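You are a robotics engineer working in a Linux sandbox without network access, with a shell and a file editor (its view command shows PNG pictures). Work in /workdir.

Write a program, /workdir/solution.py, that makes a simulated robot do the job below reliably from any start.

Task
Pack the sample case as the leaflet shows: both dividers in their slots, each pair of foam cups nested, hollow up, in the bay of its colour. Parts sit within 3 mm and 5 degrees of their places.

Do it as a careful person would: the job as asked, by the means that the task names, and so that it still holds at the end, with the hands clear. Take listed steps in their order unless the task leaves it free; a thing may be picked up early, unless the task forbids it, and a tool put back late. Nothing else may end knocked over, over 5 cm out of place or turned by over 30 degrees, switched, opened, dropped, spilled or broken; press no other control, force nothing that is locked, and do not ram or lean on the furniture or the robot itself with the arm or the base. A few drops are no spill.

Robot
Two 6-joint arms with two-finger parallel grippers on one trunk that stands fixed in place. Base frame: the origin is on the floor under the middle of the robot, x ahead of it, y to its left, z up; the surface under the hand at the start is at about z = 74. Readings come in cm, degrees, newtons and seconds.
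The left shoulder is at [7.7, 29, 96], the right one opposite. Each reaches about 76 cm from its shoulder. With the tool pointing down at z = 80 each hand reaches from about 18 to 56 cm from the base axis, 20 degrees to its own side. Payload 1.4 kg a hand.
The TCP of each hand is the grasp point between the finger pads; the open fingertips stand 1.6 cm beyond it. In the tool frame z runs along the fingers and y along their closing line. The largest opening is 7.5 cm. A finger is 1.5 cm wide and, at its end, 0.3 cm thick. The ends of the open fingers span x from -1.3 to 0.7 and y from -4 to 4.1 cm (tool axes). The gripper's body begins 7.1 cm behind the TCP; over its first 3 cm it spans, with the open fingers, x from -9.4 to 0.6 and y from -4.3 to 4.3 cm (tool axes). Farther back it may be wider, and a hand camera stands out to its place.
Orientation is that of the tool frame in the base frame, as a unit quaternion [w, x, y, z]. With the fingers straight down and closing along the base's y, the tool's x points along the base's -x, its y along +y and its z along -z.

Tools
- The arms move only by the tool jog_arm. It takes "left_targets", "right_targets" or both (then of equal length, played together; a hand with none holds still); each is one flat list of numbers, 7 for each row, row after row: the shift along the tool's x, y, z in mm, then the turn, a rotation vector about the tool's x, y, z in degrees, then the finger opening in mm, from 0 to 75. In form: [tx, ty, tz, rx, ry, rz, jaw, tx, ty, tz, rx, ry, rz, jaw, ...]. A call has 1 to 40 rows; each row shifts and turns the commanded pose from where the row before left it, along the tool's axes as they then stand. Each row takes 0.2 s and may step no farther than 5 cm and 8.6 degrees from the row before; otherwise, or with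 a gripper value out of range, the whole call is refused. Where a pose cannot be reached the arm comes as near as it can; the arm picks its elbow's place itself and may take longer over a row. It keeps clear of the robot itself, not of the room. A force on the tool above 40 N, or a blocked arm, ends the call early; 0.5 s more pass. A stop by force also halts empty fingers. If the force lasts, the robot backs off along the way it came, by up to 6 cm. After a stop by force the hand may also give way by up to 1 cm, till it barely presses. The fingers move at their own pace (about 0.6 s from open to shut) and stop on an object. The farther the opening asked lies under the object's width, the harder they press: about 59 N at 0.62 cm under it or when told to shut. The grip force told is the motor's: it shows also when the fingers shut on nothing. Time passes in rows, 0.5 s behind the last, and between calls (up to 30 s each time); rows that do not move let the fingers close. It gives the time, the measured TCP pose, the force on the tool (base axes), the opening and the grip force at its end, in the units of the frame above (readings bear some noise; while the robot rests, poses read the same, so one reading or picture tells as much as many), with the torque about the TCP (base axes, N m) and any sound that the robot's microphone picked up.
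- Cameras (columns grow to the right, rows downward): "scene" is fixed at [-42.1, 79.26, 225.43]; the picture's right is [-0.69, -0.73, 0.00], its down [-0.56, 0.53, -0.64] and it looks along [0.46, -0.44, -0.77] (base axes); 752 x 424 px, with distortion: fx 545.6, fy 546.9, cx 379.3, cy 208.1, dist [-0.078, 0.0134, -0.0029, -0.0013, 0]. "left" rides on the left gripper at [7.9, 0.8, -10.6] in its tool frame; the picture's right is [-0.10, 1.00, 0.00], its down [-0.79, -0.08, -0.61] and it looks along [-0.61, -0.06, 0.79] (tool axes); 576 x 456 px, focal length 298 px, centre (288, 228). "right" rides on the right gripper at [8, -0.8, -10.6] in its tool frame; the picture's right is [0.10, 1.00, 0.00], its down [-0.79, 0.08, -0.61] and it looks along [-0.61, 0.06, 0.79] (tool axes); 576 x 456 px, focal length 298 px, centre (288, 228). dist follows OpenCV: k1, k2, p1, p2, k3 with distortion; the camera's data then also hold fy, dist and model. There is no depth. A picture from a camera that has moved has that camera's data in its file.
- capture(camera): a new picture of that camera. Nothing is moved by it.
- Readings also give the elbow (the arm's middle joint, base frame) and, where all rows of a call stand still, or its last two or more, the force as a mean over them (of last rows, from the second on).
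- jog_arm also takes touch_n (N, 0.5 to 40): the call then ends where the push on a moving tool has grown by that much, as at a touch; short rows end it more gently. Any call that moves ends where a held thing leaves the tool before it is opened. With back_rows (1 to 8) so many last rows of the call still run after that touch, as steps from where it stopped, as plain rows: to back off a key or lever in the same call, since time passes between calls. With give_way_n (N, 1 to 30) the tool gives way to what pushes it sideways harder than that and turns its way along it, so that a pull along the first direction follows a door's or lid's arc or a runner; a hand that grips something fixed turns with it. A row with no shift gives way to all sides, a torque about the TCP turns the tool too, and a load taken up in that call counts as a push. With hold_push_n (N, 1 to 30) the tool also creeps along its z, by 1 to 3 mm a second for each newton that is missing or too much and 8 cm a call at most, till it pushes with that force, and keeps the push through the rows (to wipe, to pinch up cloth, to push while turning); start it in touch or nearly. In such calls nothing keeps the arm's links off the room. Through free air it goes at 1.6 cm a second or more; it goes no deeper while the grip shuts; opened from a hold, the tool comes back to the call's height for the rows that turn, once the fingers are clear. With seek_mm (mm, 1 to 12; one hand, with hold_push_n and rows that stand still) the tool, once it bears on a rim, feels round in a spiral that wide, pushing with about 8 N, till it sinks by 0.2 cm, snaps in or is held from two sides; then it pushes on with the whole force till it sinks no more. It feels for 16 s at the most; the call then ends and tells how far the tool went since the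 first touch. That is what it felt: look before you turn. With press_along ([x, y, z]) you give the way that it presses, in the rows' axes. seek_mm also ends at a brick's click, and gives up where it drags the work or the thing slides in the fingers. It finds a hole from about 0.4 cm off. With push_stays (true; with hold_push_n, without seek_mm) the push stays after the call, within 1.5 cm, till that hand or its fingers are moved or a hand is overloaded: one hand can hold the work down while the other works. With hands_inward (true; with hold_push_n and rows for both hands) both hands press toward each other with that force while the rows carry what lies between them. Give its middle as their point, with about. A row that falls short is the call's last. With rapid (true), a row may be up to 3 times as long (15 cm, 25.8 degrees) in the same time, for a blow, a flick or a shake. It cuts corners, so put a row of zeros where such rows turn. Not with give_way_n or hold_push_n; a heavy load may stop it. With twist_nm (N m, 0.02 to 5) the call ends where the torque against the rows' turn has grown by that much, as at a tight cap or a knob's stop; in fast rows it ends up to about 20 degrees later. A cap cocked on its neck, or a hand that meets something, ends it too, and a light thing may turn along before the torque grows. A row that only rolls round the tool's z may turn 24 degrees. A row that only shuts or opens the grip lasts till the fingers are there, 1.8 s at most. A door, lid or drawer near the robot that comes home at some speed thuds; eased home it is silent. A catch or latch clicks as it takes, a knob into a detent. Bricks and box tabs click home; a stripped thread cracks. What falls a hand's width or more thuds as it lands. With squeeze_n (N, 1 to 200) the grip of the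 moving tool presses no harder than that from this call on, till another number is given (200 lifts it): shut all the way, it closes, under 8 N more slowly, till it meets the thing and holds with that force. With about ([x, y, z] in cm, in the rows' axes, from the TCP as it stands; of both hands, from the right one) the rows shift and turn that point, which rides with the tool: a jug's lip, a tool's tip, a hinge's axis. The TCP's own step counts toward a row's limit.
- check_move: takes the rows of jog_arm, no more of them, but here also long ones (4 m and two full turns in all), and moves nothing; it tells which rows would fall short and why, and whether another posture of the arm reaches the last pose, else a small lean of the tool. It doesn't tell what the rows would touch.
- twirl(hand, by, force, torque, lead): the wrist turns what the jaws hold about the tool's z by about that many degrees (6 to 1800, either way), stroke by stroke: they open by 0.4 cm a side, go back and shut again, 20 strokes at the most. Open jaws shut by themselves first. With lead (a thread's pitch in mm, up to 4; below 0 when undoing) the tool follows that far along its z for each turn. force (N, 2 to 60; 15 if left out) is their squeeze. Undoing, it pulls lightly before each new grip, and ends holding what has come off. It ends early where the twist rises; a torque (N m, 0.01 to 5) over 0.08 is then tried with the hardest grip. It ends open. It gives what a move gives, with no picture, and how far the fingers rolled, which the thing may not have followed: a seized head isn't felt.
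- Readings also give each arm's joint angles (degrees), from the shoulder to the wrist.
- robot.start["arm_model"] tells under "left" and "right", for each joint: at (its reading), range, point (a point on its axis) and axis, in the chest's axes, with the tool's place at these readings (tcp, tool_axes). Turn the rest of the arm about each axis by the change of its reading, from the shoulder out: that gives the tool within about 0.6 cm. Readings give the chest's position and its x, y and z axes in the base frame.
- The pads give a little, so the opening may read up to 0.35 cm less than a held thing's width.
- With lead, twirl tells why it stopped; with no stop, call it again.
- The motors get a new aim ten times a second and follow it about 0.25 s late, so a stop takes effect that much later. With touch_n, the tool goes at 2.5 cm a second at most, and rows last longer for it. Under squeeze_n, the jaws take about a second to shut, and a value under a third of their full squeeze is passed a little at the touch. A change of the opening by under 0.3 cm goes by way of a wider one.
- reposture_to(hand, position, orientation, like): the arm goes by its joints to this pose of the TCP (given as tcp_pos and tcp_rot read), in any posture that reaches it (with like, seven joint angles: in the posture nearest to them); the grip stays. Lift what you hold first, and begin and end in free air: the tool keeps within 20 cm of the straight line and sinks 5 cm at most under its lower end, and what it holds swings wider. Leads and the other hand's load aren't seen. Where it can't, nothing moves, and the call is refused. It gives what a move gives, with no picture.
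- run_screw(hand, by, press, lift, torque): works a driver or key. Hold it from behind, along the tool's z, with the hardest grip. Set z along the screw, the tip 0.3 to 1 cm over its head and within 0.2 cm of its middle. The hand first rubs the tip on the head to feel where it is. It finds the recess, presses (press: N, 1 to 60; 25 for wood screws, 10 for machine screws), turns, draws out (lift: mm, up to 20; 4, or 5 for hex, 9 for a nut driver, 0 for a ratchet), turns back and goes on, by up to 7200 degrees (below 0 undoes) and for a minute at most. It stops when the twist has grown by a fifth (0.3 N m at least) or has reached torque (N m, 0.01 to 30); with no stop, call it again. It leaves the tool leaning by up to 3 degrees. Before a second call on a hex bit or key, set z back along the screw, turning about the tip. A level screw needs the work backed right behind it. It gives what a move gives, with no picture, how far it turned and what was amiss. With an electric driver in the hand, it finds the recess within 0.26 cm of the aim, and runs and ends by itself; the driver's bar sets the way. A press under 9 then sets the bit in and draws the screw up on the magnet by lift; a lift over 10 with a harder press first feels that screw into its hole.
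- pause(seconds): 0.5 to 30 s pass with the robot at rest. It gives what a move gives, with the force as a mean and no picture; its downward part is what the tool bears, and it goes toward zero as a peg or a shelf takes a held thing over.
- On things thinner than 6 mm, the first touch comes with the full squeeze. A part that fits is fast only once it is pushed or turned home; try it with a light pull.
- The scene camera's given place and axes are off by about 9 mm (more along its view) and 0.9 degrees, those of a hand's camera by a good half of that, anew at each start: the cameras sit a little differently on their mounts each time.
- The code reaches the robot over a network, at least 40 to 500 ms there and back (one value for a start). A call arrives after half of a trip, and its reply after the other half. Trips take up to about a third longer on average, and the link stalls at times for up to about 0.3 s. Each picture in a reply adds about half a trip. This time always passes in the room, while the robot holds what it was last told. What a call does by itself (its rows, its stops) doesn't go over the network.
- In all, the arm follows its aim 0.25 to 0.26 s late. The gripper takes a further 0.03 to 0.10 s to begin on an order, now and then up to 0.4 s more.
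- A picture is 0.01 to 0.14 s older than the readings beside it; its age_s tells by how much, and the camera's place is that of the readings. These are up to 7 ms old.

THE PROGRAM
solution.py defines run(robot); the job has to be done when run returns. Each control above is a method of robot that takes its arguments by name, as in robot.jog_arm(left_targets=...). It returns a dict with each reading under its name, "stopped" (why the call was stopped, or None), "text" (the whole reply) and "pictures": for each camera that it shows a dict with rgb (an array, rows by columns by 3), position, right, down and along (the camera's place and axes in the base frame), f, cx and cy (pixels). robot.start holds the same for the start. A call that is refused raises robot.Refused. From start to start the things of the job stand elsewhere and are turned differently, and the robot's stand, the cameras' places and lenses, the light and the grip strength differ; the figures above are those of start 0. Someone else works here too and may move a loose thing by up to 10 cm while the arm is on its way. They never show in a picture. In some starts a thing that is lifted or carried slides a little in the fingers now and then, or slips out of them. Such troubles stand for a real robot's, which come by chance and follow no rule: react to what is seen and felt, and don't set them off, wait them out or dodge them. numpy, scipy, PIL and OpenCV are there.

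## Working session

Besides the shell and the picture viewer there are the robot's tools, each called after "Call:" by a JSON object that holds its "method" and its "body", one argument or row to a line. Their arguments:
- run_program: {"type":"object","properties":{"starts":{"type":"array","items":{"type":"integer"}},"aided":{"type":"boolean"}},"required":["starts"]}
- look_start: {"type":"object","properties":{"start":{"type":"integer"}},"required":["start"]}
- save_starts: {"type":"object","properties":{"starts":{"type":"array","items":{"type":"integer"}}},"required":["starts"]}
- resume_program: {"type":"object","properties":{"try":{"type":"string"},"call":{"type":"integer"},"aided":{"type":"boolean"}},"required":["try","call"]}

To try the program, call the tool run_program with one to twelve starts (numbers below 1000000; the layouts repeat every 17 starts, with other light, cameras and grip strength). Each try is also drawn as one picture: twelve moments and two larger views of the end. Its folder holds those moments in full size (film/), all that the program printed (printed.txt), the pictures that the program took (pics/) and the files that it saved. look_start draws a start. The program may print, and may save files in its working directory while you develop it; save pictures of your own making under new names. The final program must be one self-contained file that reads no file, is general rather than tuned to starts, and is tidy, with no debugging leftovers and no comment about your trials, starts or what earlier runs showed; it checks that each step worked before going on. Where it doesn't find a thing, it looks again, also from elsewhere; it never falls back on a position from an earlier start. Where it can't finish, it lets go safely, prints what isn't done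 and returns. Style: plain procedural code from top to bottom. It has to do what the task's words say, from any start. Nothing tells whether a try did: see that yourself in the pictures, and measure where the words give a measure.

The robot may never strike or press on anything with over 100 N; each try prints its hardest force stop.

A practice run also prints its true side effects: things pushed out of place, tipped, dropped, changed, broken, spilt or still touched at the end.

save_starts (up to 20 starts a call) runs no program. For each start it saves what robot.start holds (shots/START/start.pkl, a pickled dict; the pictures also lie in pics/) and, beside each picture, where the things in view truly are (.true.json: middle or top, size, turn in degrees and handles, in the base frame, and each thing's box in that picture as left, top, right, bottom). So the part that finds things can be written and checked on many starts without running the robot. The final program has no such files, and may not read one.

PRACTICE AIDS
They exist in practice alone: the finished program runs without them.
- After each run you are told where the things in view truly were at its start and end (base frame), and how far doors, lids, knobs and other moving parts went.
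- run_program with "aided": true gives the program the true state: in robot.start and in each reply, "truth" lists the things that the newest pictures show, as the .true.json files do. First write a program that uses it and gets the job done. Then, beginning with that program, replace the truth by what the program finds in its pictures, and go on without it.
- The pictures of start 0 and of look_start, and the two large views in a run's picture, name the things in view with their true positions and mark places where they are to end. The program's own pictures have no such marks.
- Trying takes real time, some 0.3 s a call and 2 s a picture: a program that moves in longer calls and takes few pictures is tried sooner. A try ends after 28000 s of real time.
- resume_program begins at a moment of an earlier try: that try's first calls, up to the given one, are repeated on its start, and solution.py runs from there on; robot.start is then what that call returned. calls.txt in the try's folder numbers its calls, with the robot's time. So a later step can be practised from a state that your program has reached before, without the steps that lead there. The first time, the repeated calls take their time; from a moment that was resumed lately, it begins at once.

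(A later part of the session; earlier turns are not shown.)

```bash
cd /workdir/dev; cat p5_plan.py p6_calib.py p7_find.py
```

```text
# ---------------------------------------------------------------- keeping clear

# Balls (x, y, z, radius) around the gripper's body, the wrist and the camera, in the tool frame.
HAND_BALLS = np.array([[x, y, -7.9, 1.25] for x in np.linspace(-8.7, -0.1, 6) for y in (-3.5, 3.5)]
                      + [[x, y, -9, 2.0] for x in (-8.4, -4.6, -0.9) for y in (-3.3, 0, 3.3)]
                      + [[-4.4, 0, -11.5, 4], [-4.4, 0, -14, 4], [-4.4, 0, -16.6, 4.5],
                         [2, 0, -11.5, 2], [5, 0, -11.5, 2], [8.3, 0, -11.2, 3]])
PLATFORM = (shift(4.3, 0, 7.9), np.array([12, 44, 3.2]))
# The space kept free for the leaflet behind the case and for the room's walls beside the table, from the case.
SURROUNDINGS = [(shift(13.5, 0, -0.8) @ turn(y=24) @ shift(10, 0, 14), np.array([10, 35, 17.5])),
                (shift(0, 88, 0), np.array([90, 20, 90])), (shift(0, -88, 0), np.array([90, 20, 90]))]
CLUTTER_TOP = 5.5


def partner(world, arm):
    return next(each for each in world['arms'] if each is not arm)


def arm_balls(arm, T):
    """Centres and radii of balls that cover the hand's body and the arm's links at the true tool pose T."""
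    _, places, axes = skeleton(arm, posture(arm, inverse(mounting(arm)) @ T))
    shares = np.array([[0, 0.5, 0.5], [0, 1, 0], [0.25, 0.75, 0], [0.5, 0.5, 0], [0.75, 0.25, 0], [1, 0, 0]])
    links = np.concatenate([shares @ places, places[..., 2:, :] + 4.2 * axes[..., 1:, :]], axis=-2)
    links = links @ mounting(arm)[:3, :3].T + mounting(arm)[:3, 3]
    return (np.concatenate([apply(T, HAND_BALLS[:, :3]), links], axis=-2),
            np.r_[HAND_BALLS[:, 3], 5, 5, 5, 5, 5, 6.5, 4.5])


def finger_points(width):
    heights = np.r_[np.arange(TIP, -1.6, -0.15), -2, -2.7, -3.5, -4.1, -4.7, -6]
    return np.vstack([finger_section(z, width, side) for z in heights for side in (-1, 1)])


def distance_to(points, boxes=(), cups=(), floor=0.0):
    """Signed distance from each point to the nearest solid; cups count as filled."""
    distance = points[..., 2] - floor
    for T, half in boxes:
        out = np.abs(apply(inverse(T), points)) - half
        distance = np.minimum(distance, length(np.maximum(out, 0)) + np.minimum(out.max(-1), 0))
    for T in cups:
        local = apply(inverse(T), points)
        distance = np.minimum(distance, np.maximum(length(local - CUP_BALL * UP) - CUP_BALL, local[..., 2] - CUP_TOP))
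    return distance


def clearance(world, arm, T, width, touched=(), floor=0.0, load=None):
    """Least gap between the arm at each pose T and all that stands around. The fingers may meet the things `touched`;
    `load` are points in the tool frame that go along."""
    balls, radii = arm_balls(arm, T)
    fine = apply(T, finger_points(width) if load is None else np.vstack([finger_points(width), load]))
    fixed = [(world['platform'] @ PLATFORM[0], PLATFORM[1])] + [(world['home'] @ S, half) for S, half in SURROUNDINGS]
    boxes, cups = solids(world, [arm['thing'], *touched])
    gap = distance_to(fine, boxes + fixed, cups, floor).min(-1)
    boxes, cups = solids(world, [arm['thing']])
    gap = np.minimum(gap, (distance_to(balls, boxes + fixed, cups, floor) - radii).min(-1))
    # The robot itself shuns its platform by the readings, not by the true pose.
    read = reading_for(arm, T)
    gap = np.minimum(gap, distance_to(apply(read, finger_points(width)[::5]), [PLATFORM], floor=-50).min(-1) + 0.3)
    as_read = distance_to(apply(read, HAND_BALLS[:, :3]), [PLATFORM], floor=-50) - HAND_BALLS[:, 3]
    return np.minimum(gap, as_read.min(-1))


def all_balls(arm, T):
    """Like arm_balls, with small balls on the fingers and on what they hold."""
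    balls, radii = arm_balls(arm, T)
    points = finger_points(arm['width'])[::13]
    if arm['thing'] is not None:
        points = np.vstack([points, apply(arm['thing']['pose'], SKIN[arm['thing']['kind']][::2])])
    return np.concatenate([balls, apply(T, points)], axis=-2), np.r_[radii, np.ones(len(points))]


def partner_gap(world, arm, T, other_at=None):
    other = partner(world, arm)
    (near, radii), (far, far_radii) = all_balls(arm, T), all_balls(other, true_tool(other) if other_at is None else other_at)
    return (length(near[..., None, :] - far) - radii[:, None] - far_radii).min((-1, -2)) - 2.5


def airborne_gap(world, arm, T):
    """Clearance of the arm with its load when it has to stay above everything on the table."""
    thing = arm['thing']
    load = None if thing is None else apply(thing['pose'], SKIN[thing['kind']])
    gap = clearance(world, arm, T, max(arm['width'], 1), floor=CLUTTER_TOP, load=load)
    return np.minimum(gap, partner_gap(world, arm, T)) - world['doubt']


def effort(arm, reads):
    return length((posture(arm, reads) - posture(arm, arm['read'])) * [1, 1, 1, 0.6, 0.6, 0.4])


def level_ways(arm, goal):
    """Rows of joint angles that carry the held thing straight to the goal without tipping it, turning either way."""
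    hold = arm['thing']['pose']
    start, end = true_tool(arm, np.array([arm['read'], goal])) @ hold
    step = offset(end, start)
    ways = []
    for extra in (0, -360):
        steps = np.linspace(0, 1, 25)[:, None] * (step + np.r_[0, 0, 0, extra * unit(step[3:])])
        reads = reading_for(arm, nudged(start, steps) @ inverse(hold))
        if joint_room(arm, reads).min() > 1 and np.abs(np.diff(posture(arm, reads), axis=0)).max() < 30:
            ways.append(posture(arm, reads))
    return ways


def routes(world, arm, goal):
    """One row of poses after another that takes the arm through free air to the pose `goal` as read."""
    ends = posture(arm, np.array([arm['read'], goal]))
    needed = min(0.6, airborne_gap(world, arm, true_tool(arm, np.array([arm['read'], goal]))).min() - 0.1)
    random = np.random.default_rng(0)
    ways = ([] if arm['thing'] is None else level_ways(arm, goal)) + [ends]
    for size in np.linspace(0.15, 1, 120):
        bend = size * (random.normal(size=6) * [10, 12, 15, 15, 15, 10] - [0, 20, 0, 0, 0, 0])
        inner = np.linspace(*ends, 7)[[1, 5]] + bend
        ways.append(np.vstack([ends[0], np.clip(inner, arm['limits'][:, 0] + 3, arm['limits'][:, 1] - 3), ends[1]]))
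    for way in ways:
        path = sweep(arm, way)
        if airborne_gap(world, arm, true_tool(arm, path)).min() >= needed:
            yield path


def travel(world, arm, choices, jaw=None):
    """Go through free air to the first of the true tool poses that there is a way to. Tells whether there was one."""
    goals = reading_for(arm, np.reshape(choices, (-1, 4, 4)))
    for goal in goals[joint_room(arm, goals) > 0.5][:5]:
        for path in itertools.islice(routes(world, arm, goal), 3):
            if robot_agrees(arm, path):
                firmly(jog(arm, path, jaw, rest=1))
                return True
    return False


def best_first(world, arm, poses, penalty=0.0, room=5.0):
    """Those of the poses in free air that the arm can take, the cheapest first."""
    reads = reading_for(arm, poses)
    cost = penalty + effort(arm, reads) / 100
    order = np.argsort(np.where(joint_room(arm, reads) > room, cost, np.inf))[:(joint_room(arm, reads) > room).sum()]
    for k in range(0, len(order), 60):
        some = poses[order[k:k + 60]]
        free = airborne_gap(world, arm, some) > 0.7
        if free.any():
            return some[free]
    return poses[:0]


def viewpoints(arm, target, distance, slant, yaw, twist=0.0):
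    """Tool poses that show the target in the free upper part of the picture, slanting from above toward yaw."""
    ray = arm['seat'][:3, :3] @ unit([0, -0.4, 1])
    aimed = tool_at(*target, yaw, slant - np.degrees(np.arctan2(-ray[0], ray[2])))
    back = np.multiply.outer(distance, ray) + arm['seat'][:3, 3]
    return aimed @ turn(*np.multiply.outer(ray, twist)) @ pose(np.eye(3), -back)


def park(world, arm):
    """Fold the arm out to its own side, clear of the other one's work."""
    if arm.get('parked') is not arm['read']:
        x, y, z, pitch = grid([20, 24], [34, 38, 42, 46], [20, 23], [5, 15])
        poses = tool_at(x, arm['side'] * y, z, arm['side'] * 2 * (y - 34), pitch)
        if not travel(world, arm, best_first(world, arm, poses, -y)):
            raise Trouble(f"the {arm['hand']} arm cannot get out of the way")
        arm['parked'] = arm['read']


def take_over(world, arm):
    park(world, partner(world, arm))


# ---------------------------------------------------------------- learning the arms' flaws from the case

def convincing(fit, count=120):
    return fit['share'] > 0.6 and fit['count'] > count


def sighting(arm, view, fit):
    """What one picture of the case says: the reading, the case as the camera saw it, and the weight of that."""
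    spread = np.linalg.inv(fit['information'] + 1e-6 * np.eye(6)) + np.linalg.inv(loose(0.06, 0.12) ** 2)
    return dict(arm=arm, view=view, read=view['read'], seen=inverse(view['pose']) @ fit['pose'],
                weight=np.linalg.cholesky(np.linalg.inv(spread)).T, discs=disc_tones(view, fit['pose']))


def calibrate(world, sightings):
    """Fit both arms' flaws and the case's place to the sightings. Gives the worst misfit, in standard deviations."""
    def adopt(values):
        world['case']['pose'] = shift(*values[:2]) @ turn(z=values[2])
        misfits = []
        for arm, flaws in zip(world['arms'], values[3:].reshape(2, -1)):
            arm['flaws'] = FLAW_USUAL + FLAW_SPREAD * flaws
            own = [s for s in sightings if s['arm'] is arm]
            if own:
                read, seen, weight = [np.array([s[key] for s in own]) for key in ('read', 'seen', 'weight')]
                miss = offset(true_tool(arm, read) @ camera_seat(arm) @ seen, world['case']['pose'])
                misfits.append(np.einsum('nij,nj->ni', weight, miss).ravel())
            if arm['tips'] is not None:
                misfits.append((apply(camera_seat(arm), arm['tips']) - TIP * UP) / 0.03)
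        return np.concatenate(misfits)

    case = world['case']['pose']
    start = np.r_[case[:2, 3], heading(case), *[(arm['flaws'] - FLAW_USUAL) / FLAW_SPREAD for arm in world['arms']]]
    best = least_squares(lambda values: np.r_[adopt(values), values[3:]], start, max_nfev=5).x
    return np.abs(adopt(best)).max()


def measure_tips(arm, sightings):
    """Note where, counted from the camera, the pictures show the middle between the open fingertips."""
    views = [dict(s['view'], pose=camera_seat(arm)) for s in sightings if s['arm'] is arm]
    fit = fit_edges(np.eye(4), views, lambda T, view, reach: [(moved_edges(T, FINGER_EDGES), -GREY, None)],
                    (14, 10, 7, 5, 3, 2, 2), hinged(np.eye(4), shift(z=1), 0.5, 0.1))
    log('tips', arm['hand'], offset(fit['pose'], np.eye(4)), fit['count'], fit['share'])
    arm['tips'] = apply(inverse(camera_seat(arm)) @ fit['pose'], TIP * UP) if convincing(fit) else None


def first_sighting(world, arm):
    """Look for the case from one high viewpoint after another."""
    for x, y in itertools.product((44, 56, 34), (0, 18, -18)):
        distance, slant, yaw = grid([36, 40, 44], [25, 32, 39, 46], np.arange(-60, 61, 10))
        target = [x, y, 0] if world['case']['pose'] is None else world['case']['pose'][:3, 3] + [x - 44, y, 0]
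        choices = best_first(world, arm, viewpoints(arm, target, distance, slant, yaw), (distance + slant) / 30)
        if not travel(world, arm, choices, jaw=10 * WIDE):
            continue
        view = look(world, arm)
        fit = search_case(world, view, 4)
        if convincing(fit, 250):
            if world['case']['pose'] is None:
                world['home'] = world['case']['pose'] = levelled(fit['pose'])
            return sighting(arm, view, fit)
    raise Trouble('the case is not to be seen')


def further_sighting(world, arm, sightings):
    """See the case from the posture that differs most from those so far."""
    distance, slant, yaw, twist = grid([24, 29, 34], [5, 18, 31, 44], np.arange(-180, 180, 15), [-40, -20, 0, 20, 40])
    poses = viewpoints(arm, world['case']['pose'][:3, 3], distance, slant, yaw, twist)
    earlier = posture(arm, np.array([s['read'] for s in sightings if s['arm'] is arm]))
    novelty = length((posture(arm, poses)[:, None] - earlier) * [2, 1.5, 1, 1, 1, 0.5]).min(1)
    if not travel(world, arm, best_first(world, arm, poses, -np.minimum(novelty, 45 * len(earlier)), room=10)):
        return []
    view = look(world, arm)
    fit = fit_case(world, view, world['case']['pose'], (10, 7, 5, 3, 2, 2), loose(1.5, 3))
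    if not convincing(fit, 200):
        fit = search_case(world, view, 3)
    return [sighting(arm, view, fit)] if convincing(fit, 200) else []


def learn_arms(world):
    """Calibrate both arms on the case and on their own fingers; begin anew if the pictures disagree, as when the case is moved meanwhile."""
    for attempt in range(3):
        sightings = []
        for arm, count in zip(world['arms'] * 2, (6, 7, 1)):
            take_over(world, arm)
            for _ in range(count):
                known = sum(s['arm'] is arm for s in sightings)
                world['doubt'] = 2.5 if known < 3 else 1.0
                sightings += further_sighting(world, arm, sightings) if known else [first_sighting(world, arm)]
                misfit = calibrate(world, sightings)
                if attempt == 0 and misfit < 5:
                    world['home'] = world['case']['pose']
                log('calib', arm['hand'], len(sightings), misfit, world['case']['pose'][:2, 3], heading(world['case']['pose']))
        for arm in world['arms']:
            measure_tips(arm, sightings)
        if calibrate(world, sightings) < 5 and len(sightings) >= 11 and all(arm['tips'] is not None for arm in world['arms']):
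            left, right = [apply(mounting(arm), arm['base']) - arm['base'] for arm in world['arms']]
            world.update(doubt=0.0, platform=shift(*(left + right) / 2) @ turn(z=right[0] - left[0]))
            for arm in world['arms']:
                arm['discs'] = np.nanmedian([s['discs'] for s in sightings if s['arm'] is arm], axis=0)
            return
    raise Trouble('the pictures of the case do not agree with each other')


def make_world(robot):
    return dict(arms=[make_arm(robot, hand) for hand in HANDS], case=dict(pose=None), things=[], home=shift(38),
                platform=np.eye(4), doubt=2.5)


# ---------------------------------------------------------------- finding cups and dividers

# For each divider: the colour mix that rises toward it, its tint, and its heading in the case.
DIVIDERS = {'blue': dict(key=np.array([-0.7, -0.3, 1.0]), tint=[-0.5, -0.9], yaw=90),
            'yellow': dict(key=np.array([0.5, 0.5, -1.0]), tint=[0.25, 0.9], yaw=0)}


def bowl_points(x, y):
    return stack(x, y, np.interp(np.hypot(x, y), *CUP_INSIDE.T))


def through_mouth(points, eye):
    """Which points inside a cup can be seen from the eye, both in the cup's frame."""
    rise = eye[..., 2:] - points[..., 2:]
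    crossing = points + (eye - points) * (CUP_TOP - points[..., 2:]) / np.where(np.abs(rise) < 1e-6, 1e-6, rise)
    return (length(crossing[..., :2]) < CUP_RADIUS - 0.2) & (eye[..., 2] > CUP_TOP)


def cup_tone(view, T, boxes=(), cups=()):
    """The usual tone of the inside of a cup at T, or None where too little of it shows."""
    points = bowl_points(*np.vstack([ring(r, 0, 24) for r in (2, 3, 4)])[:, :2].T)
    points = apply(T, points[through_mouth(points, apply(inverse(T), view['pose'][:3, 3]))])
    points = points[in_sight(view, points, boxes, cups)] if len(points) else points
    return np.median(tone(sample(view['image'], project(view, points))), axis=0) if len(points) > 8 else None


def cup_edges(T, view):
    """A cup's outline along its rim and along its wall, the borders of its stripe, and the soft edge of its near rim."""
    eye = apply(inverse(T), view['pose'][:3, 3])
    uv = project(view, apply(T, CUP_HULL))
    hull = CUP_HULL[cv2.convexHull(uv.astype(np.float32), returnPoints=False)[:, 0]]
    ahead = np.roll(hull, -1, 0) - hull
    long = length(ahead) > 0.9
    points = np.vstack([hull, hull[long] + ahead[long] / 2])
    outline = np.c_[points, unit(np.vstack([np.cross(UP, hull), ahead[long]])), 2.3 * UP - points]
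    on_rim = points[:, 2] > CUP_TOP - 0.01
    stripe = []
    for side in (-1, 1):
        line = bowl_points(np.arange(-4.65, 4.7, 0.3), side * STRIPE)
        rows = np.c_[line, unit(np.gradient(line, axis=0)), np.tile([0, side, 0], (len(line), 1))]
        stripe.append(rows[through_mouth(line, eye)])
    near = CUP_RIM[length(CUP_RIM[:, None, :3] - points[on_rim]).min(1, initial=9) > 0.3]
    return [moved_edges(T, edges) for edges in (outline[on_rim], outline[~on_rim], np.vstack(stripe), near)]


def fit_cup(world, views, T, weight, cup=None, reaches=NARROW):
    """Fit a cup. One that is nested shows no wall of its own, so that its near rim has to stand in."""
    boxes, known = solids(world, [cup])
    cups = [other for other in known if length(other[:3, 3] - T[:3, 3]) > 5]
    nested = cup is not None and any(length(other[:3, 3] - T[:3, 3]) < 2.5 for other in known)

    def outline(T, view, reach):
        rim, wall, stripe, near = [visible(view, edges, boxes, cups) for edges in cup_edges(T, view)]
        inside = cup_tone(view, T, boxes, cups)
        parts = [(rim, None, inside), (stripe, None, inside)]
        if reach < (5 if nested else 3):
            parts.append((near, None, inside))
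        if reach < 10 and not nested:
            parts.append((wall, None, None))
        return parts
    fit = fit_edges(T, views, outline, reaches, weight)
    fit['tone'] = cup_tone(views[0], fit['pose'], boxes, cups)
    fit['stripe'] = stripe_contrast(views[0], fit['pose'])
    return fit


def stripe_contrast(view, T):
    """How well the picture shows a stripe where a cup at T would have it."""
    x = np.arange(-4.2, 4.3, 0.6)
    lines = [bowl_points(x, y) for y in (0, -1, 1)]
    eye = apply(inverse(T), view['pose'][None, :3, 3])
    uv = [project(view, apply(T, line)) for line in lines]
    seen = through_mouth(lines[0], eye) & (sample(view['free'], uv[0]) > 0.9)
    middle, left, right = [tone(sample(view['image'], each)) for each in uv]
    contrast = np.minimum(length(middle - left), length(middle - right)) - 0.7 * length(left - right)
    return (np.clip(contrast, 0, 0.3) * seen).sum(-1) / (seen.sum(-1) + 2)


def good_cup(fit, count=45, share=0.7):
    return fit['share'] > share and fit['count'] > count and fit['stripe'] > 0.025 and fit['tone'] is not None


def cup_near(world, view, T, cup=None):
    """The best fit of a cup whose rim appears about where that of a level cup at T would."""
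    tilt, toward, yaw = grid([0, 14, 28], np.radians(np.arange(0, 360, 45)), np.arange(0, 180, 4))
    rim = shift(z=CUP_TOP - 0.4)
    poses = T @ rim @ turn(tilt * np.cos(toward), tilt * np.sin(toward)) @ turn(z=yaw) @ inverse(rim)
    contrast = stripe_contrast(view, poses)
    fits = []
    while len(fits) < 5 and contrast.max() > 0.015 and not any(good_cup(f) and f['share'] > 0.85 for f in fits):
        k = np.argmax(contrast * ((tilt == 0) | bool(fits)))
        fits.append(fit_cup(world, [view], poses[k], loose([2, 2, 0.7], [12, 12, 10]), cup))
        contrast[(tilt == tilt[k]) & ((toward == toward[k]) | (tilt == 0))] = 0
    return max(fits, key=lambda fit: fit['share'] * good_cup(fit), default=None)


def cups_in(world, view):
    """Fits of all the cups that stand in the picture."""
    found = []
    for score, T in search(view, [CUP_RIM], [0], 10):
        if score > 14 and all(length(T[:2, 3] - fit['pose'][:2, 3]) > 6 for fit in found):
            fit = cup_near(world, view, T)
            if fit and good_cup(fit) and -1.5 < fit['pose'][2, 3] < 5:
                found.append(fit)
    return found


def divider_edges(T, view):
    """The edges of a divider's outline and of its upper face, each marked toward the inside."""
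    eye = apply(inverse(T), view['pose'][:3, 3])
    upper = np.argmax(np.abs(T[2, :3]))
    pixels = 2 * PLATE[[1, 2, 1]] * np.abs(eye) / (eye @ eye) * view['f']
    facing = (np.abs(eye) > PLATE) & ((pixels > 7) | [True, upper == 1, True])
    edges = []
    for axis, a, b in itertools.permutations(range(3)):
        for sa, sb in itertools.product((-1, 1), repeat=2):
            front, beside = facing[a] and sa * eye[a] > 0, facing[b] and sb * eye[b] > 0
            if front and (not beside or a == upper and pixels[a] > 4):
                start = PLATE * (sa * np.eye(3)[a] + sb * np.eye(3)[b] - np.eye(3)[axis])
                step = (0.5, 0.1, 0.25)[axis]
                edges.append(edge(start, start + 2 * PLATE * np.eye(3)[axis], -sb * np.eye(3)[b], step))
    return moved_edges(T, np.vstack(edges))


def fit_divider(world, views, T, weight, divider, reaches=(10, 7, 5, 3, 2, 2)):
    boxes, cups = solids(world, [divider])

    def outline(T, view, reach):
        key = DIVIDERS[divider['name']]['key'] if reach > 2 else None
        return [(visible(view, divider_edges(T, view), boxes, cups), key, None)]
    return fit_edges(T, views, outline, reaches, weight)


def good_divider(fit, count=50):
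    return fit['share'] > 0.7 and fit['count'] > count


def divider_colour(view, divider):
    """How strongly each pixel has the divider's colour."""
    along = unit(DIVIDERS[divider['name']]['tint'])
    tint = tone(view['image'])[..., 1:] - view['discs'][3, 1:]
    return np.clip(tint @ along - 2 * np.abs(tint @ [along[1], -along[0]]) - 0.22, 0, 0.2).astype(np.float32)


def divider_in(world, view, divider):
    """The best fit of the divider, standing or lying with both its ends in the picture, or None."""
    colour = divider_colour(view, divider)
    fits = []
    for middle in (shift(z=PLATE[2]), shift(z=PLATE[1]) @ turn(x=90)):
        top = np.abs(middle[:3, :3] @ PLATE) * [[1, 1, 2], [-1, 1, 2], [-1, -1, 2], [1, -1, 2], [1, 1, 2]]
        outline = np.vstack([edge(a, b, UP) for a, b in zip(top, top[1:])])
        for score, T in search(dict(view, image=np.dstack([300 * colour] * 3)), [outline], np.arange(0, 180, 3), 3):
            if score < 10 or apply(inverse(world['home']), T[:3, 3])[0] > CASE_OUT + 2:
                continue
            T = T @ middle
            fit = fit_divider(world, [view], T, hinged(T, T, [1.5, 0.7, 0.3], [0.3, 0.5, 3]), divider)
            face = apply(fit['pose'], stack(*grid(np.linspace(-10.7, 10.7, 12), [0], [0.5, 2])))
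            seen = in_sight(view, face, *solids(world, [divider]))
            coloured = seen & (sample(colour, project(view, face)) > 0)
            if good_divider(fit) and coloured[:2].any() and coloured[-2:].any() and coloured.sum() > 0.6 * seen.sum():
                fits.append(fit)
    return max(fits, key=lambda fit: fit['count'] * fit['share'], default=None)


def measure_platform(world, views):
    """Find the dark front face of the robot's platform, under whose edge things may stand."""
    half = PLATFORM[1]
    edges = np.vstack([edge([half[0], -30, z], [half[0], 30, z], -np.sign(z) * UP, 0.4) for z in (half[2], -half[2])])
    expected = world['platform'] @ PLATFORM[0]
    fits = [fit_edges(shift(x) @ expected, [view], lambda T, view, _: [(visible(view, moved_edges(T, edges)), -GREY, None)],
                      (8, 5, 3, 2), loose([1, 0.01, 0.15], [0.2, 0.01, 1]))
            for view in views for x in np.arange(-2, 2.1, 0.5)]
    shifts, support = np.array([[fit['pose'][0, 3] - expected[0, 3], fit['count'] * fit['share']] for fit in fits]).T
    votes = support * (np.abs(shifts[:, None] - shifts) < 0.35)
    best = votes[votes.sum(1).argmax()]
    if best.sum() > 80:
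        world['platform'] = shift(np.average(shifts, weights=best)) @ world['platform']
```

```bash
cd /workdir/dev; cat p8_grip.py p9_track.py
```

```text
# ---------------------------------------------------------------- choosing grips

LEAN = 33.0
# How far the fingers open to take a thing and the least gap to other things that goes with it, from roomy to tight.
OPENINGS = {'cup': ((2.0, 0.25), (0.85, -0.03), (0.85, -0.2)),
            'divider': ((1.5, 0.25), (1.1, 0.2), (1.1, 0.0), (0.9, -0.2), (0.9, -0.4))}
LOOSE, SHUT, SECOND_WALL = 0.85, 0.5, 0.3
HEADROOM = {'cup': 0.9, 'divider': 7.0}


def cup_grips(depth, thicker):
    """Tool poses in a cup's frame that pinch its rim to the given depth, twice (as taken and as held), and their costs."""
    azimuth, flip, twist = grid(np.arange(0, 360, 3), [0, 180], [0, 10, 20])
    wall = turn(z=azimuth) @ shift(0, 4.97, 3.62) @ turn(x=180 - LEAN) @ shift(y=-thicker / 2) @ turn(z=flip)
    grips = wall @ shift(z=depth - twist / 105) @ turn(y=-twist) @ shift(-0.08, 0, -TIP)
    return grips, grips, twist / (100 * depth ** 2)


def divider_grips():
    """Tool poses in a standing divider's frame, the poses once it hangs free between the pads, and their costs."""
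    along, flip, pitch, lean, way = grid([-6, -4.5, -3, -1.5, 1.5, 3, 4.5, 6], [0, 180], [-20, -10, 0, 10, 20],
                                         [0, 8, 14, 17, 20, 23, 26], [-1, 1])
    top = shift(along, 0, PLATE[2] - np.interp(lean, [0, 20], [1.0, 0.45]))
    hand = turn(z=flip) @ turn(y=180 - pitch) @ shift(0.3, 0, -0.8)
    holds = top @ hand
    end_unseen = inverse(holds)[:, 0, 3] > 0
    cost = np.abs(np.abs(along) - 3) / 12 + np.abs(pitch) / 40 + lean * (1 / 4 + np.abs(along) / 40) + end_unseen
    return top @ turn(x=way * lean) @ hand, holds, cost


def eased(thing, T, tools):
    """Where the tools go once they have shut on the thing at T. One that leans against a divider rights itself, and
    tips the divider toward it as far as the clips allow, so that nothing jams."""
    if thing['kind'] == 'cup':
        return tools
    local = inverse(T) @ tools @ shift(z=0.8)
    lean = np.degrees(np.arctan(local[..., 2, 1] / local[..., 1, 1]))
    tipped = np.clip(lean, -8, 8)
    return T @ nudged(local, stack(0, -tipped / 16, 0, -np.clip(lean - tipped, -10, 10), 0, 0)) @ shift(z=-0.8)


def backed(T, height=CLUTTER_TOP + 1.2):
    """The tool drawn back along its fingers until their tips stand at the given height."""
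    tip = T[..., 2, 3] + TIP * T[..., 2, 2]
    return T @ shift(z=-np.maximum(height - tip, 2) / np.maximum(-T[..., 2, 2], 0.4))


def way_up(world, thing, T):
    """Three shifts that take a thing from T up into free air, out from the platform's edge if it stands near that."""
    skin = apply(T, SKIN[thing['kind']])
    first, margin = (0.4, 1.2) if thing['kind'] == 'cup' else (2.8, 3.5)
    away = max(0, apply(world['platform'] @ PLATFORM[0], PLATFORM[1])[0] + margin - skin[:, 0].min())
    rise = max(CLUTTER_TOP + HEADROOM[thing['kind']] - skin[:, 2].min(), first + 0.4)
    return shift([0, away, away], 0, [first, first + 0.2, rise])


def release_tools(thing, goal, holds):
    """Tool poses for letting go at the goal. A cup for the floor is tipped a little, which keeps the fingers off the
    bay's walls. One that goes into another stays high enough for the outer finger to clear the lower one's rim."""
    if thing['kind'] == 'divider':
        return shift(z=0.05) @ place_of(goal) @ holds
    tips = apply(holds, finger_section(TIP, 0, 1)[[0, 2]])
    if goal['layer']:
        depth = (stack(CUP_RADIUS - length(tips[..., :2]), CUP_TOP - tips[..., 2]) @ [0.545, 0.839]).max(-1)
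        return shift(z=np.clip((depth + 0.2) / 0.839 - NESTED, 0.28, 0.7)) @ place_of(goal) @ holds
    outward = unit(tips.mean(-2) * [1, 1, 0])
    return shift(z=0.18) @ place_of(goal) @ shift(z=1) @ turn(2 * outward[..., 1], -2 * outward[..., 0]) @ shift(z=-1) @ holds


def nested_with(world, thing, T):
    """The other cups that stand under or over the thing at T: their walls have about the same centre."""
    centre = apply(T, CUP_BALL * UP)
    return [t for t in world['things'] if t['kind'] == thing['kind'] == 'cup' and t is not thing and t['pose'] is not None
            and length(apply(place_of(t), CUP_BALL * UP) - centre) < 3.5]


def rating(world, arm, thing, T, tools, width, enough):
    """Cost of taking or leaving the thing at T with each of the tool poses: infinite without reach or room there, on
    the way that the open fingers take, and on the way with the thing."""
    touched = [thing] + nested_with(world, thing, T)
    empty = np.stack([tools, tools @ shift(z=-1), backed(tools)], axis=1)
    laden = np.concatenate([[np.eye(4)], way_up(world, thing, T)]) @ eased(thing, T, tools)[:, None]
    room = joint_room(arm, reading_for(arm, np.concatenate([empty, laden], axis=1))).min(1)
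    gap = np.full(len(tools), -1.0)
    some = room > (3 if enough > -0.1 else 1.5)
    if some.any():
        gap[some] = clearance(world, arm, tools[some], width, touched)
        some &= gap > enough
    if some.any():
        gap[some] = np.minimum(clearance(world, arm, empty[some], width, touched).min(1),
                               clearance(world, arm, laden[some], SHUT, touched).min(1))
    cost = np.maximum(0, 1 - room / 18) ** 2 * 3 + np.maximum(0, 1 - gap / (0.4 + 3 * max(enough, 0))) * 2
    return np.where(gap > enough, cost, np.inf)


def goal_rating(world, arm, thing, goal, holds, width, enough):
    return rating(world, arm, thing, place_of(goal), release_tools(thing, goal, holds), width, enough)


def held_rating(world, arm, goal, enough):
    return goal_rating(world, arm, arm['thing'], goal, inverse(arm['thing']['pose'])[None], arm['loose'], enough)[0]


def best_move(world, thing, goals, opening, pair=False):
    """The cheapest way to take a thing, or a nested pair by both its walls, to one of the goals; or None.
    Grips that have failed before cost extra, and so do those close to the rim of a cup that is to stay."""
    start, (width, enough), thicker = place_of(thing), opening, SECOND_WALL * pair
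    staying = [] if pair else nested_with(world, thing, start)
    depth = 1.0 if pair else 0.42 if staying else 0.56 if any(goal['layer'] for goal in goals) else 0.72
    grips, holds, base = cup_grips(depth, thicker) if thing['kind'] == 'cup' else divider_grips()
    for failed in thing['failed']:
        distance, angle = apart(grips, failed)
        base = base + 2 * ((distance < 2) & (angle < 30))
    for cup in staying:
        above = apply(inverse(place_of(cup)) @ start @ grips, finger_section(TIP, 0, 1))[..., 2].min(-1) - CUP_TOP
        base = base + 6 * np.clip(0.4 - above, 0, 1)
    best = dict(cost=np.inf, thing=thing, width=width + thicker, loose=LOOSE + thicker)
    for arm in world['arms']:
        taking = base + rating(world, arm, thing, start, start @ grips, best['width'], enough)
        some = np.flatnonzero(np.isfinite(taking))
        for goal in goals if len(some) else ():
            cost = taking[some] + goal_rating(world, arm, thing, goal, holds[some], best['loose'], 0.0)
            if cost.min() < best['cost']:
                k = some[cost.argmin()]
                best.update(cost=cost.min(), arm=arm, grip=grips[k], hold=holds[k])
    return best if np.isfinite(best['cost']) else None


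def over_case(world, T):
    return np.abs(apply(inverse(world['case']['pose']), T[:3, 3])[:2]).max() < CASE_OUT


def twin(world, thing):
    """The other thing of the same colour, if there is one."""
    return next((t for t in world['things'] if t['name'] == thing['name'] and t is not thing), None)


def covered(world, thing):
    T = place_of(thing)
    return any(not is_held(cup) and place_of(cup)[2, 3] > T[2, 3] for cup in nested_with(world, thing, T))


def places_of(world, thing, follow=0.7):
    """Where the thing belongs in the case; either end may point either way. A cup whose twin is packed belongs in
    that, and follows it by a share of its miss."""
    other = twin(world, thing)
    layer = int(other is not None and bool(other['packed']))
    if thing['kind'] == 'divider':
        place = shift(z=FLOOR + PLATE[2]) @ turn(z=DIVIDERS[thing['name']]['yaw'])
    else:
        middle = BAYS[thing['bay'], :2]
        if layer:
            middle = middle + follow * (apply(other['pose'], 2.5 * UP)[:2] - middle)
        place = shift(*middle, FLOOR + NESTED * layer) @ turn(z=90)
    return [dict(pose=place @ turn(z=yaw), carrier=world['case'], layer=layer) for yaw in (0, 180)]


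def nearest_place(world, thing):
    return min(places_of(world, thing, 0), key=lambda goal: apart(place_of(thing), place_of(goal))[1])


def free_spots(world, thing):
    """Goals on the board where a cup can wait, the roomiest ones close to where it is."""
    spots = apply(world['home'], stack(*grid(np.arange(-14, 7, 2), np.arange(-38, 39, 2)), 0))
    boxes, cups = solids(world, [thing])
    room = distance_to(spots + 3.5 * UP, boxes + [(world['platform'] @ shift(z=-3) @ PLATFORM[0], PLATFORM[1])], cups, -20)
    inside = np.abs(apply(inverse(world['case']['pose']), spots)[:, :2]).max(1) < CASE_OUT
    clips = np.abs(apply(inverse(world['home']), spots)[:, 1]) < 15
    cost = length((spots - place_of(thing)[:3, 3])[:, :2]) / 10 - np.minimum(room, 9)
    cost[inside | clips | (room < 6) | (thing['kind'] != 'cup')] = np.inf
    goals = []
    for _ in range(3):
        if np.isfinite(cost).any():
            spot = spots[cost.argmin()]
            goals += [dict(pose=shift(*spot[:2]) @ turn(z=yaw), carrier=None, layer=0) for yaw in range(0, 360, 45)]
            cost[length(spots - spot) < 12] = np.inf
    return goals


# ---------------------------------------------------------------- keeping track of things

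AIMED_AT, ACCEPTED = 0.19, 0.3


def make_things():
    """A thing's pose is None while it is missing. `packed` is None until it has been inspected where it now is."""
    things = [dict(kind='divider', name=name) for name in DIVIDERS]
    things += [dict(kind='cup', name=name, bay=bay) for bay, name in enumerate(BAY_NAMES) for _ in (0, 1)]
    return [dict(thing, pose=None, carrier=None, last=None, packed=None, failed=[], retries=0) for thing in things]


def called(thing):
    return f"{thing['name']} {thing['kind']}"


def lose(thing):
    thing.update(last=place_of(thing)[:3, 3], pose=None, carrier=None, packed=None)


def mistrust(world, thing):
    """Have a thing looked for again before it is next touched."""
    if thing['carrier'] is world['case']:
        thing['packed'] = None
    else:
        lose(thing)


def bay_of(view, fit):
    """The bay whose colour disc is most like the cup that was fitted."""
    return np.argmin(length((fit['tone'] + [0.12, 0, 0] - view['discs']) * [0.6, 1, 1]))


def merit(fit):
    return fit['good'] * fit['share'] * fit['count']


def fit_thing(world, views, T, weight, thing, reaches=NARROW):
    if thing['kind'] == 'cup':
        fit = fit_cup(world, views, T, weight, thing, reaches)
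        return dict(fit, good=good_cup(fit, 35, 0.58 if is_held(thing) else 0.7))
    fit = fit_divider(world, views, T, weight, thing, reaches)
    return dict(fit, good=good_divider(fit, 12))


def sight_case(world, view):
    """The case's pose as this picture shows it, or None if it is not about where it was."""
    fits = []
    for x, y, wide in ((0, 0, ()), (0, 0, (20, 14, 10)), (0.4, 0, ()), (-0.4, 0, ()), (0, 0.4, ()), (0, -0.4, ())):
        T = levelled(world['case']['pose']) @ shift(x, y)
        fits.append(fit_case(world, view, T, wide + (7, 5, 3, 2, 2), loose([0.3, 0.3, 0.2], [0.4, 0.4, 0.7])))
        if fits[-1]['least'] > 0.72:
            break
    fit = max(fits, key=lambda fit: fit['count'] * (1.1 if fit is fits[0] else 1))
    log('   case', offset(fit['pose'], world['case']['pose']), fit['count'], fit['share'], fit['least'], len(fits))
    return fit['pose'] if fit['share'] > 0.6 and fit['least'] > 0.45 else None


def at_rest(world, view, fit, cup):
    """A cup's pose from its fit; one that is nearly level is taken to stand on its foot."""
    T = fit['pose']
    if tilt_of(T) < 7:
        T = levelled(T @ shift(z=CUP_TOP), T[2, 3])
        T = fit_cup(world, [view], T, loose([0.5, 0.5, 0.3], [0.1, 0.1, 5]), cup, (4, 3, 2))['pose']
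    return T


def notice(world, view):
    """Note the cups and the missing dividers that the picture shows."""
    for fit in cups_in(world, view):
        pair = [t for t in world['things'] if t.get('bay') == bay_of(view, fit)]
        distances = [5 if t['pose'] is None else length(place_of(t)[:3, 3] - fit['pose'][:3, 3]) for t in pair]
        for distance, k in sorted(zip(distances, range(2))):
            cup = pair[k]
            if cup['carrier'] is None:
                put(cup, at_rest(world, view, fit, cup))
                log('   noticed', cup['name'], distance, cup['pose'][:3, 3], tilt_of(cup['pose']))
            if cup['carrier'] is None or distance < 4:
                break
    for divider in world['things'][:2]:
        fit = divider_in(world, view, divider) if divider['pose'] is None else None
        if fit:
            put(divider, fit['pose'])
            log('   noticed', divider['name'], fit['pose'][:3, 3], heading(fit['pose']), tilt_of(fit['pose']))


def look_at(world, target, slants=(0, 10, 20, 30, 40), distances=(30, 34), toward=None):
    """A picture of the target, taken by a free hand and, if given, looking about toward that heading; or None."""
    distance, slant, yaw, twist = grid(distances, slants, np.arange(-180, 180, 15), [0, 20, -20])
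    askew = wrap(yaw, 90) / 80 if toward is None else wrap(yaw - toward) / 40
    penalty = np.abs(slant - slants[0]) / 25 + np.abs(distance - distances[0]) / 20 + np.abs(askew)
    for arm in world['arms'] if target[1] > 0 else world['arms'][::-1]:
        poses = viewpoints(arm, target, distance, slant, yaw, twist)
        if arm['thing'] is None and (joint_room(arm, reading_for(arm, poses)) > 5).any():
            take_over(world, arm)
            if travel(world, arm, best_first(world, arm, poses, penalty), jaw=0):
                return look(world, arm)
    return None


def survey(world, wanted, enough=all):
    """Look over the table until enough of the wanted things are found, first near where one was last."""
    spots = [(-16, 0), (-8, 24), (-11, 41), (8, 39), (-8, -24), (-11, -41), (8, -39), (8, 21), (8, -21), (0, 0)]
    spots = apply(world['home'], [(x, y, 2) for x, y in spots])
    for near in [thing['last'] for thing in wanted if thing['last'] is not None][:1]:
        spots = np.vstack([[near[0], near[1], 2], spots[np.argsort(length(spots - near))]])
    views = []
    for slants, spot in itertools.product(((0, 10, 20, 30, 40), (40, 30, 20)), spots):
        if enough(thing['pose'] is not None for thing in wanted):
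            break
        view = look_at(world, spot, slants, (34, 30))
        if view is not None:
            notice(world, view)
            views.append(view)
    return views


def find_case(world):
    """Look at the case from above, and search for it if it has been moved. Gives the picture."""
    for x, y in ((0, 0), (0, 12), (0, -12), (-10, 0)):
        view = look_at(world, world['case']['pose'][:3, 3] + [x, y, 2], (15, 25, 35), (34, 30, 38))
        if view is not None:
            case = sight_case(world, view)
            if case is None:
                fit = search_case(world, view, 0)
                case = fit['pose'] if convincing(fit) else None
            if case is not None:
                world['case']['pose'] = case
                return view
    raise Trouble('the case is not to be seen')


def measure(world, view, thing):
    """The pose of a thing that the picture shows near where it was thought to be, or None."""
    before = place_of(thing)
    fits = [fit_thing(world, [view], before, loose(0.4, 3), thing)]
    if thing['kind'] == 'cup':
        if fits[0]['good'] * fits[0]['share'] < 0.8:
            fits += [fit_thing(world, [view], fit['pose'], loose(0.4, 3), thing) for fit in cups_in(world, view)
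                     if length(fit['pose'][:3, 3] - before[:3, 3]) < 5.5]
        fits = [fit for fit in fits if fit['good'] and bay_of(view, fit) == thing['bay']]
    fit = max(fits, key=merit, default=None)
    log('   measured', called(thing), [(f['count'], round(f['share'], 2)) for f in fits])
    return fit['pose'] if fit and fit['good'] else None


def sort_stack(world, cup):
    """A cup in the case shows by its height whether its twin stands under it, and by its wall's centre, where."""
    other, (x, y, z) = twin(world, cup), apply(cup['pose'], CUP_BALL * UP)
    under = any(t is other for t in nested_with(world, cup, place_of(cup))) and not is_held(other)
    if z > FLOOR + CUP_BALL + NESTED / 2 and (under or other['pose'] is None):
        yaw = heading(inverse(world['case']['pose']) @ place_of(other if under else cup))
        other.update(carrier=world['case'], pose=shift(x, y, FLOOR) @ turn(z=yaw))
    elif under:
        lose(other)


def inspect(world, view, thing, limit=None):
    """Measure a thing in the case and note whether it sits within `limit` of its place; by default that is tight at
    first and wider with each retry. Tells whether the thing was seen."""
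    limit = min(AIMED_AT + 0.02 * thing['retries'], ACCEPTED - 0.02) if limit is None else limit
    T = measure(world, view, thing)
    if T is None:
        log('INSPECT unseen', called(thing))
        return False
    put(thing, T, world['case'])
    if thing['kind'] == 'cup':
        sort_stack(world, thing)
    place = nearest_place(world, thing)
    goal = place_of(place)
    if thing['kind'] == 'divider':
        marks, extra = [[-9, 0, 2], [9, 0, 2]], 0.05
    elif place['layer']:
        marks, extra = np.outer([0, 1.8, CUP_BALL], UP), np.array([0.06, 0, 0])
    else:
        marks, extra = np.outer([2.5], UP), 0
    misses = apply(T, marks) - apply(goal, marks)
    misses = np.maximum(length(misses[:, :2]) - extra, np.abs(misses[:, 2]) - 0.1)
    thing['packed'] = bool(misses.max() < limit and apart(T, goal)[1] < 2.4 + 8 * limit)
    if thing['packed'] and thing['kind'] == 'divider':
        thing['pose'] = place['pose']
    log('INSPECT', called(thing), place['layer'], thing['packed'], misses, offset(T, goal))
    return True


def inspect_closely(world, thing, limit=None):
    """Inspect a thing in the case from the side, from one viewpoint after another until it is seen."""
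    middle = place_of(thing)[:3, 3]
    first = heading(place_of(thing)) + 70 if thing['kind'] == 'divider' else -90 * np.sign(middle[1])
    for toward in first + np.array([0, 120, 240]):
        slants, distances = ((20, 30, 40), (21, 24, 28)) if thing['kind'] == 'cup' else ((35, 45, 25), (28, 32))
        view = look_at(world, middle + 2 * UP, slants, distances, toward)
        case = None if view is None else sight_case(world, view)
        if case is not None:
            world['case']['pose'] = case
            if inspect(world, view, thing, limit):
                return
    lose(thing)


def review(world):
    """Find the case anew, check what is packed and not covered, and note what else has got into the picture."""
    view = find_case(world)
    exposed = [thing for thing in world['things'] if thing['packed'] and not covered(world, thing)]
    doubtful = [thing for thing in exposed if not (inspect(world, view, thing, ACCEPTED) and thing['packed'])]
    for thing in doubtful:
        inspect_closely(world, thing, ACCEPTED)
    if not all(thing['packed'] for thing in world['things']):
        notice(world, view)
```

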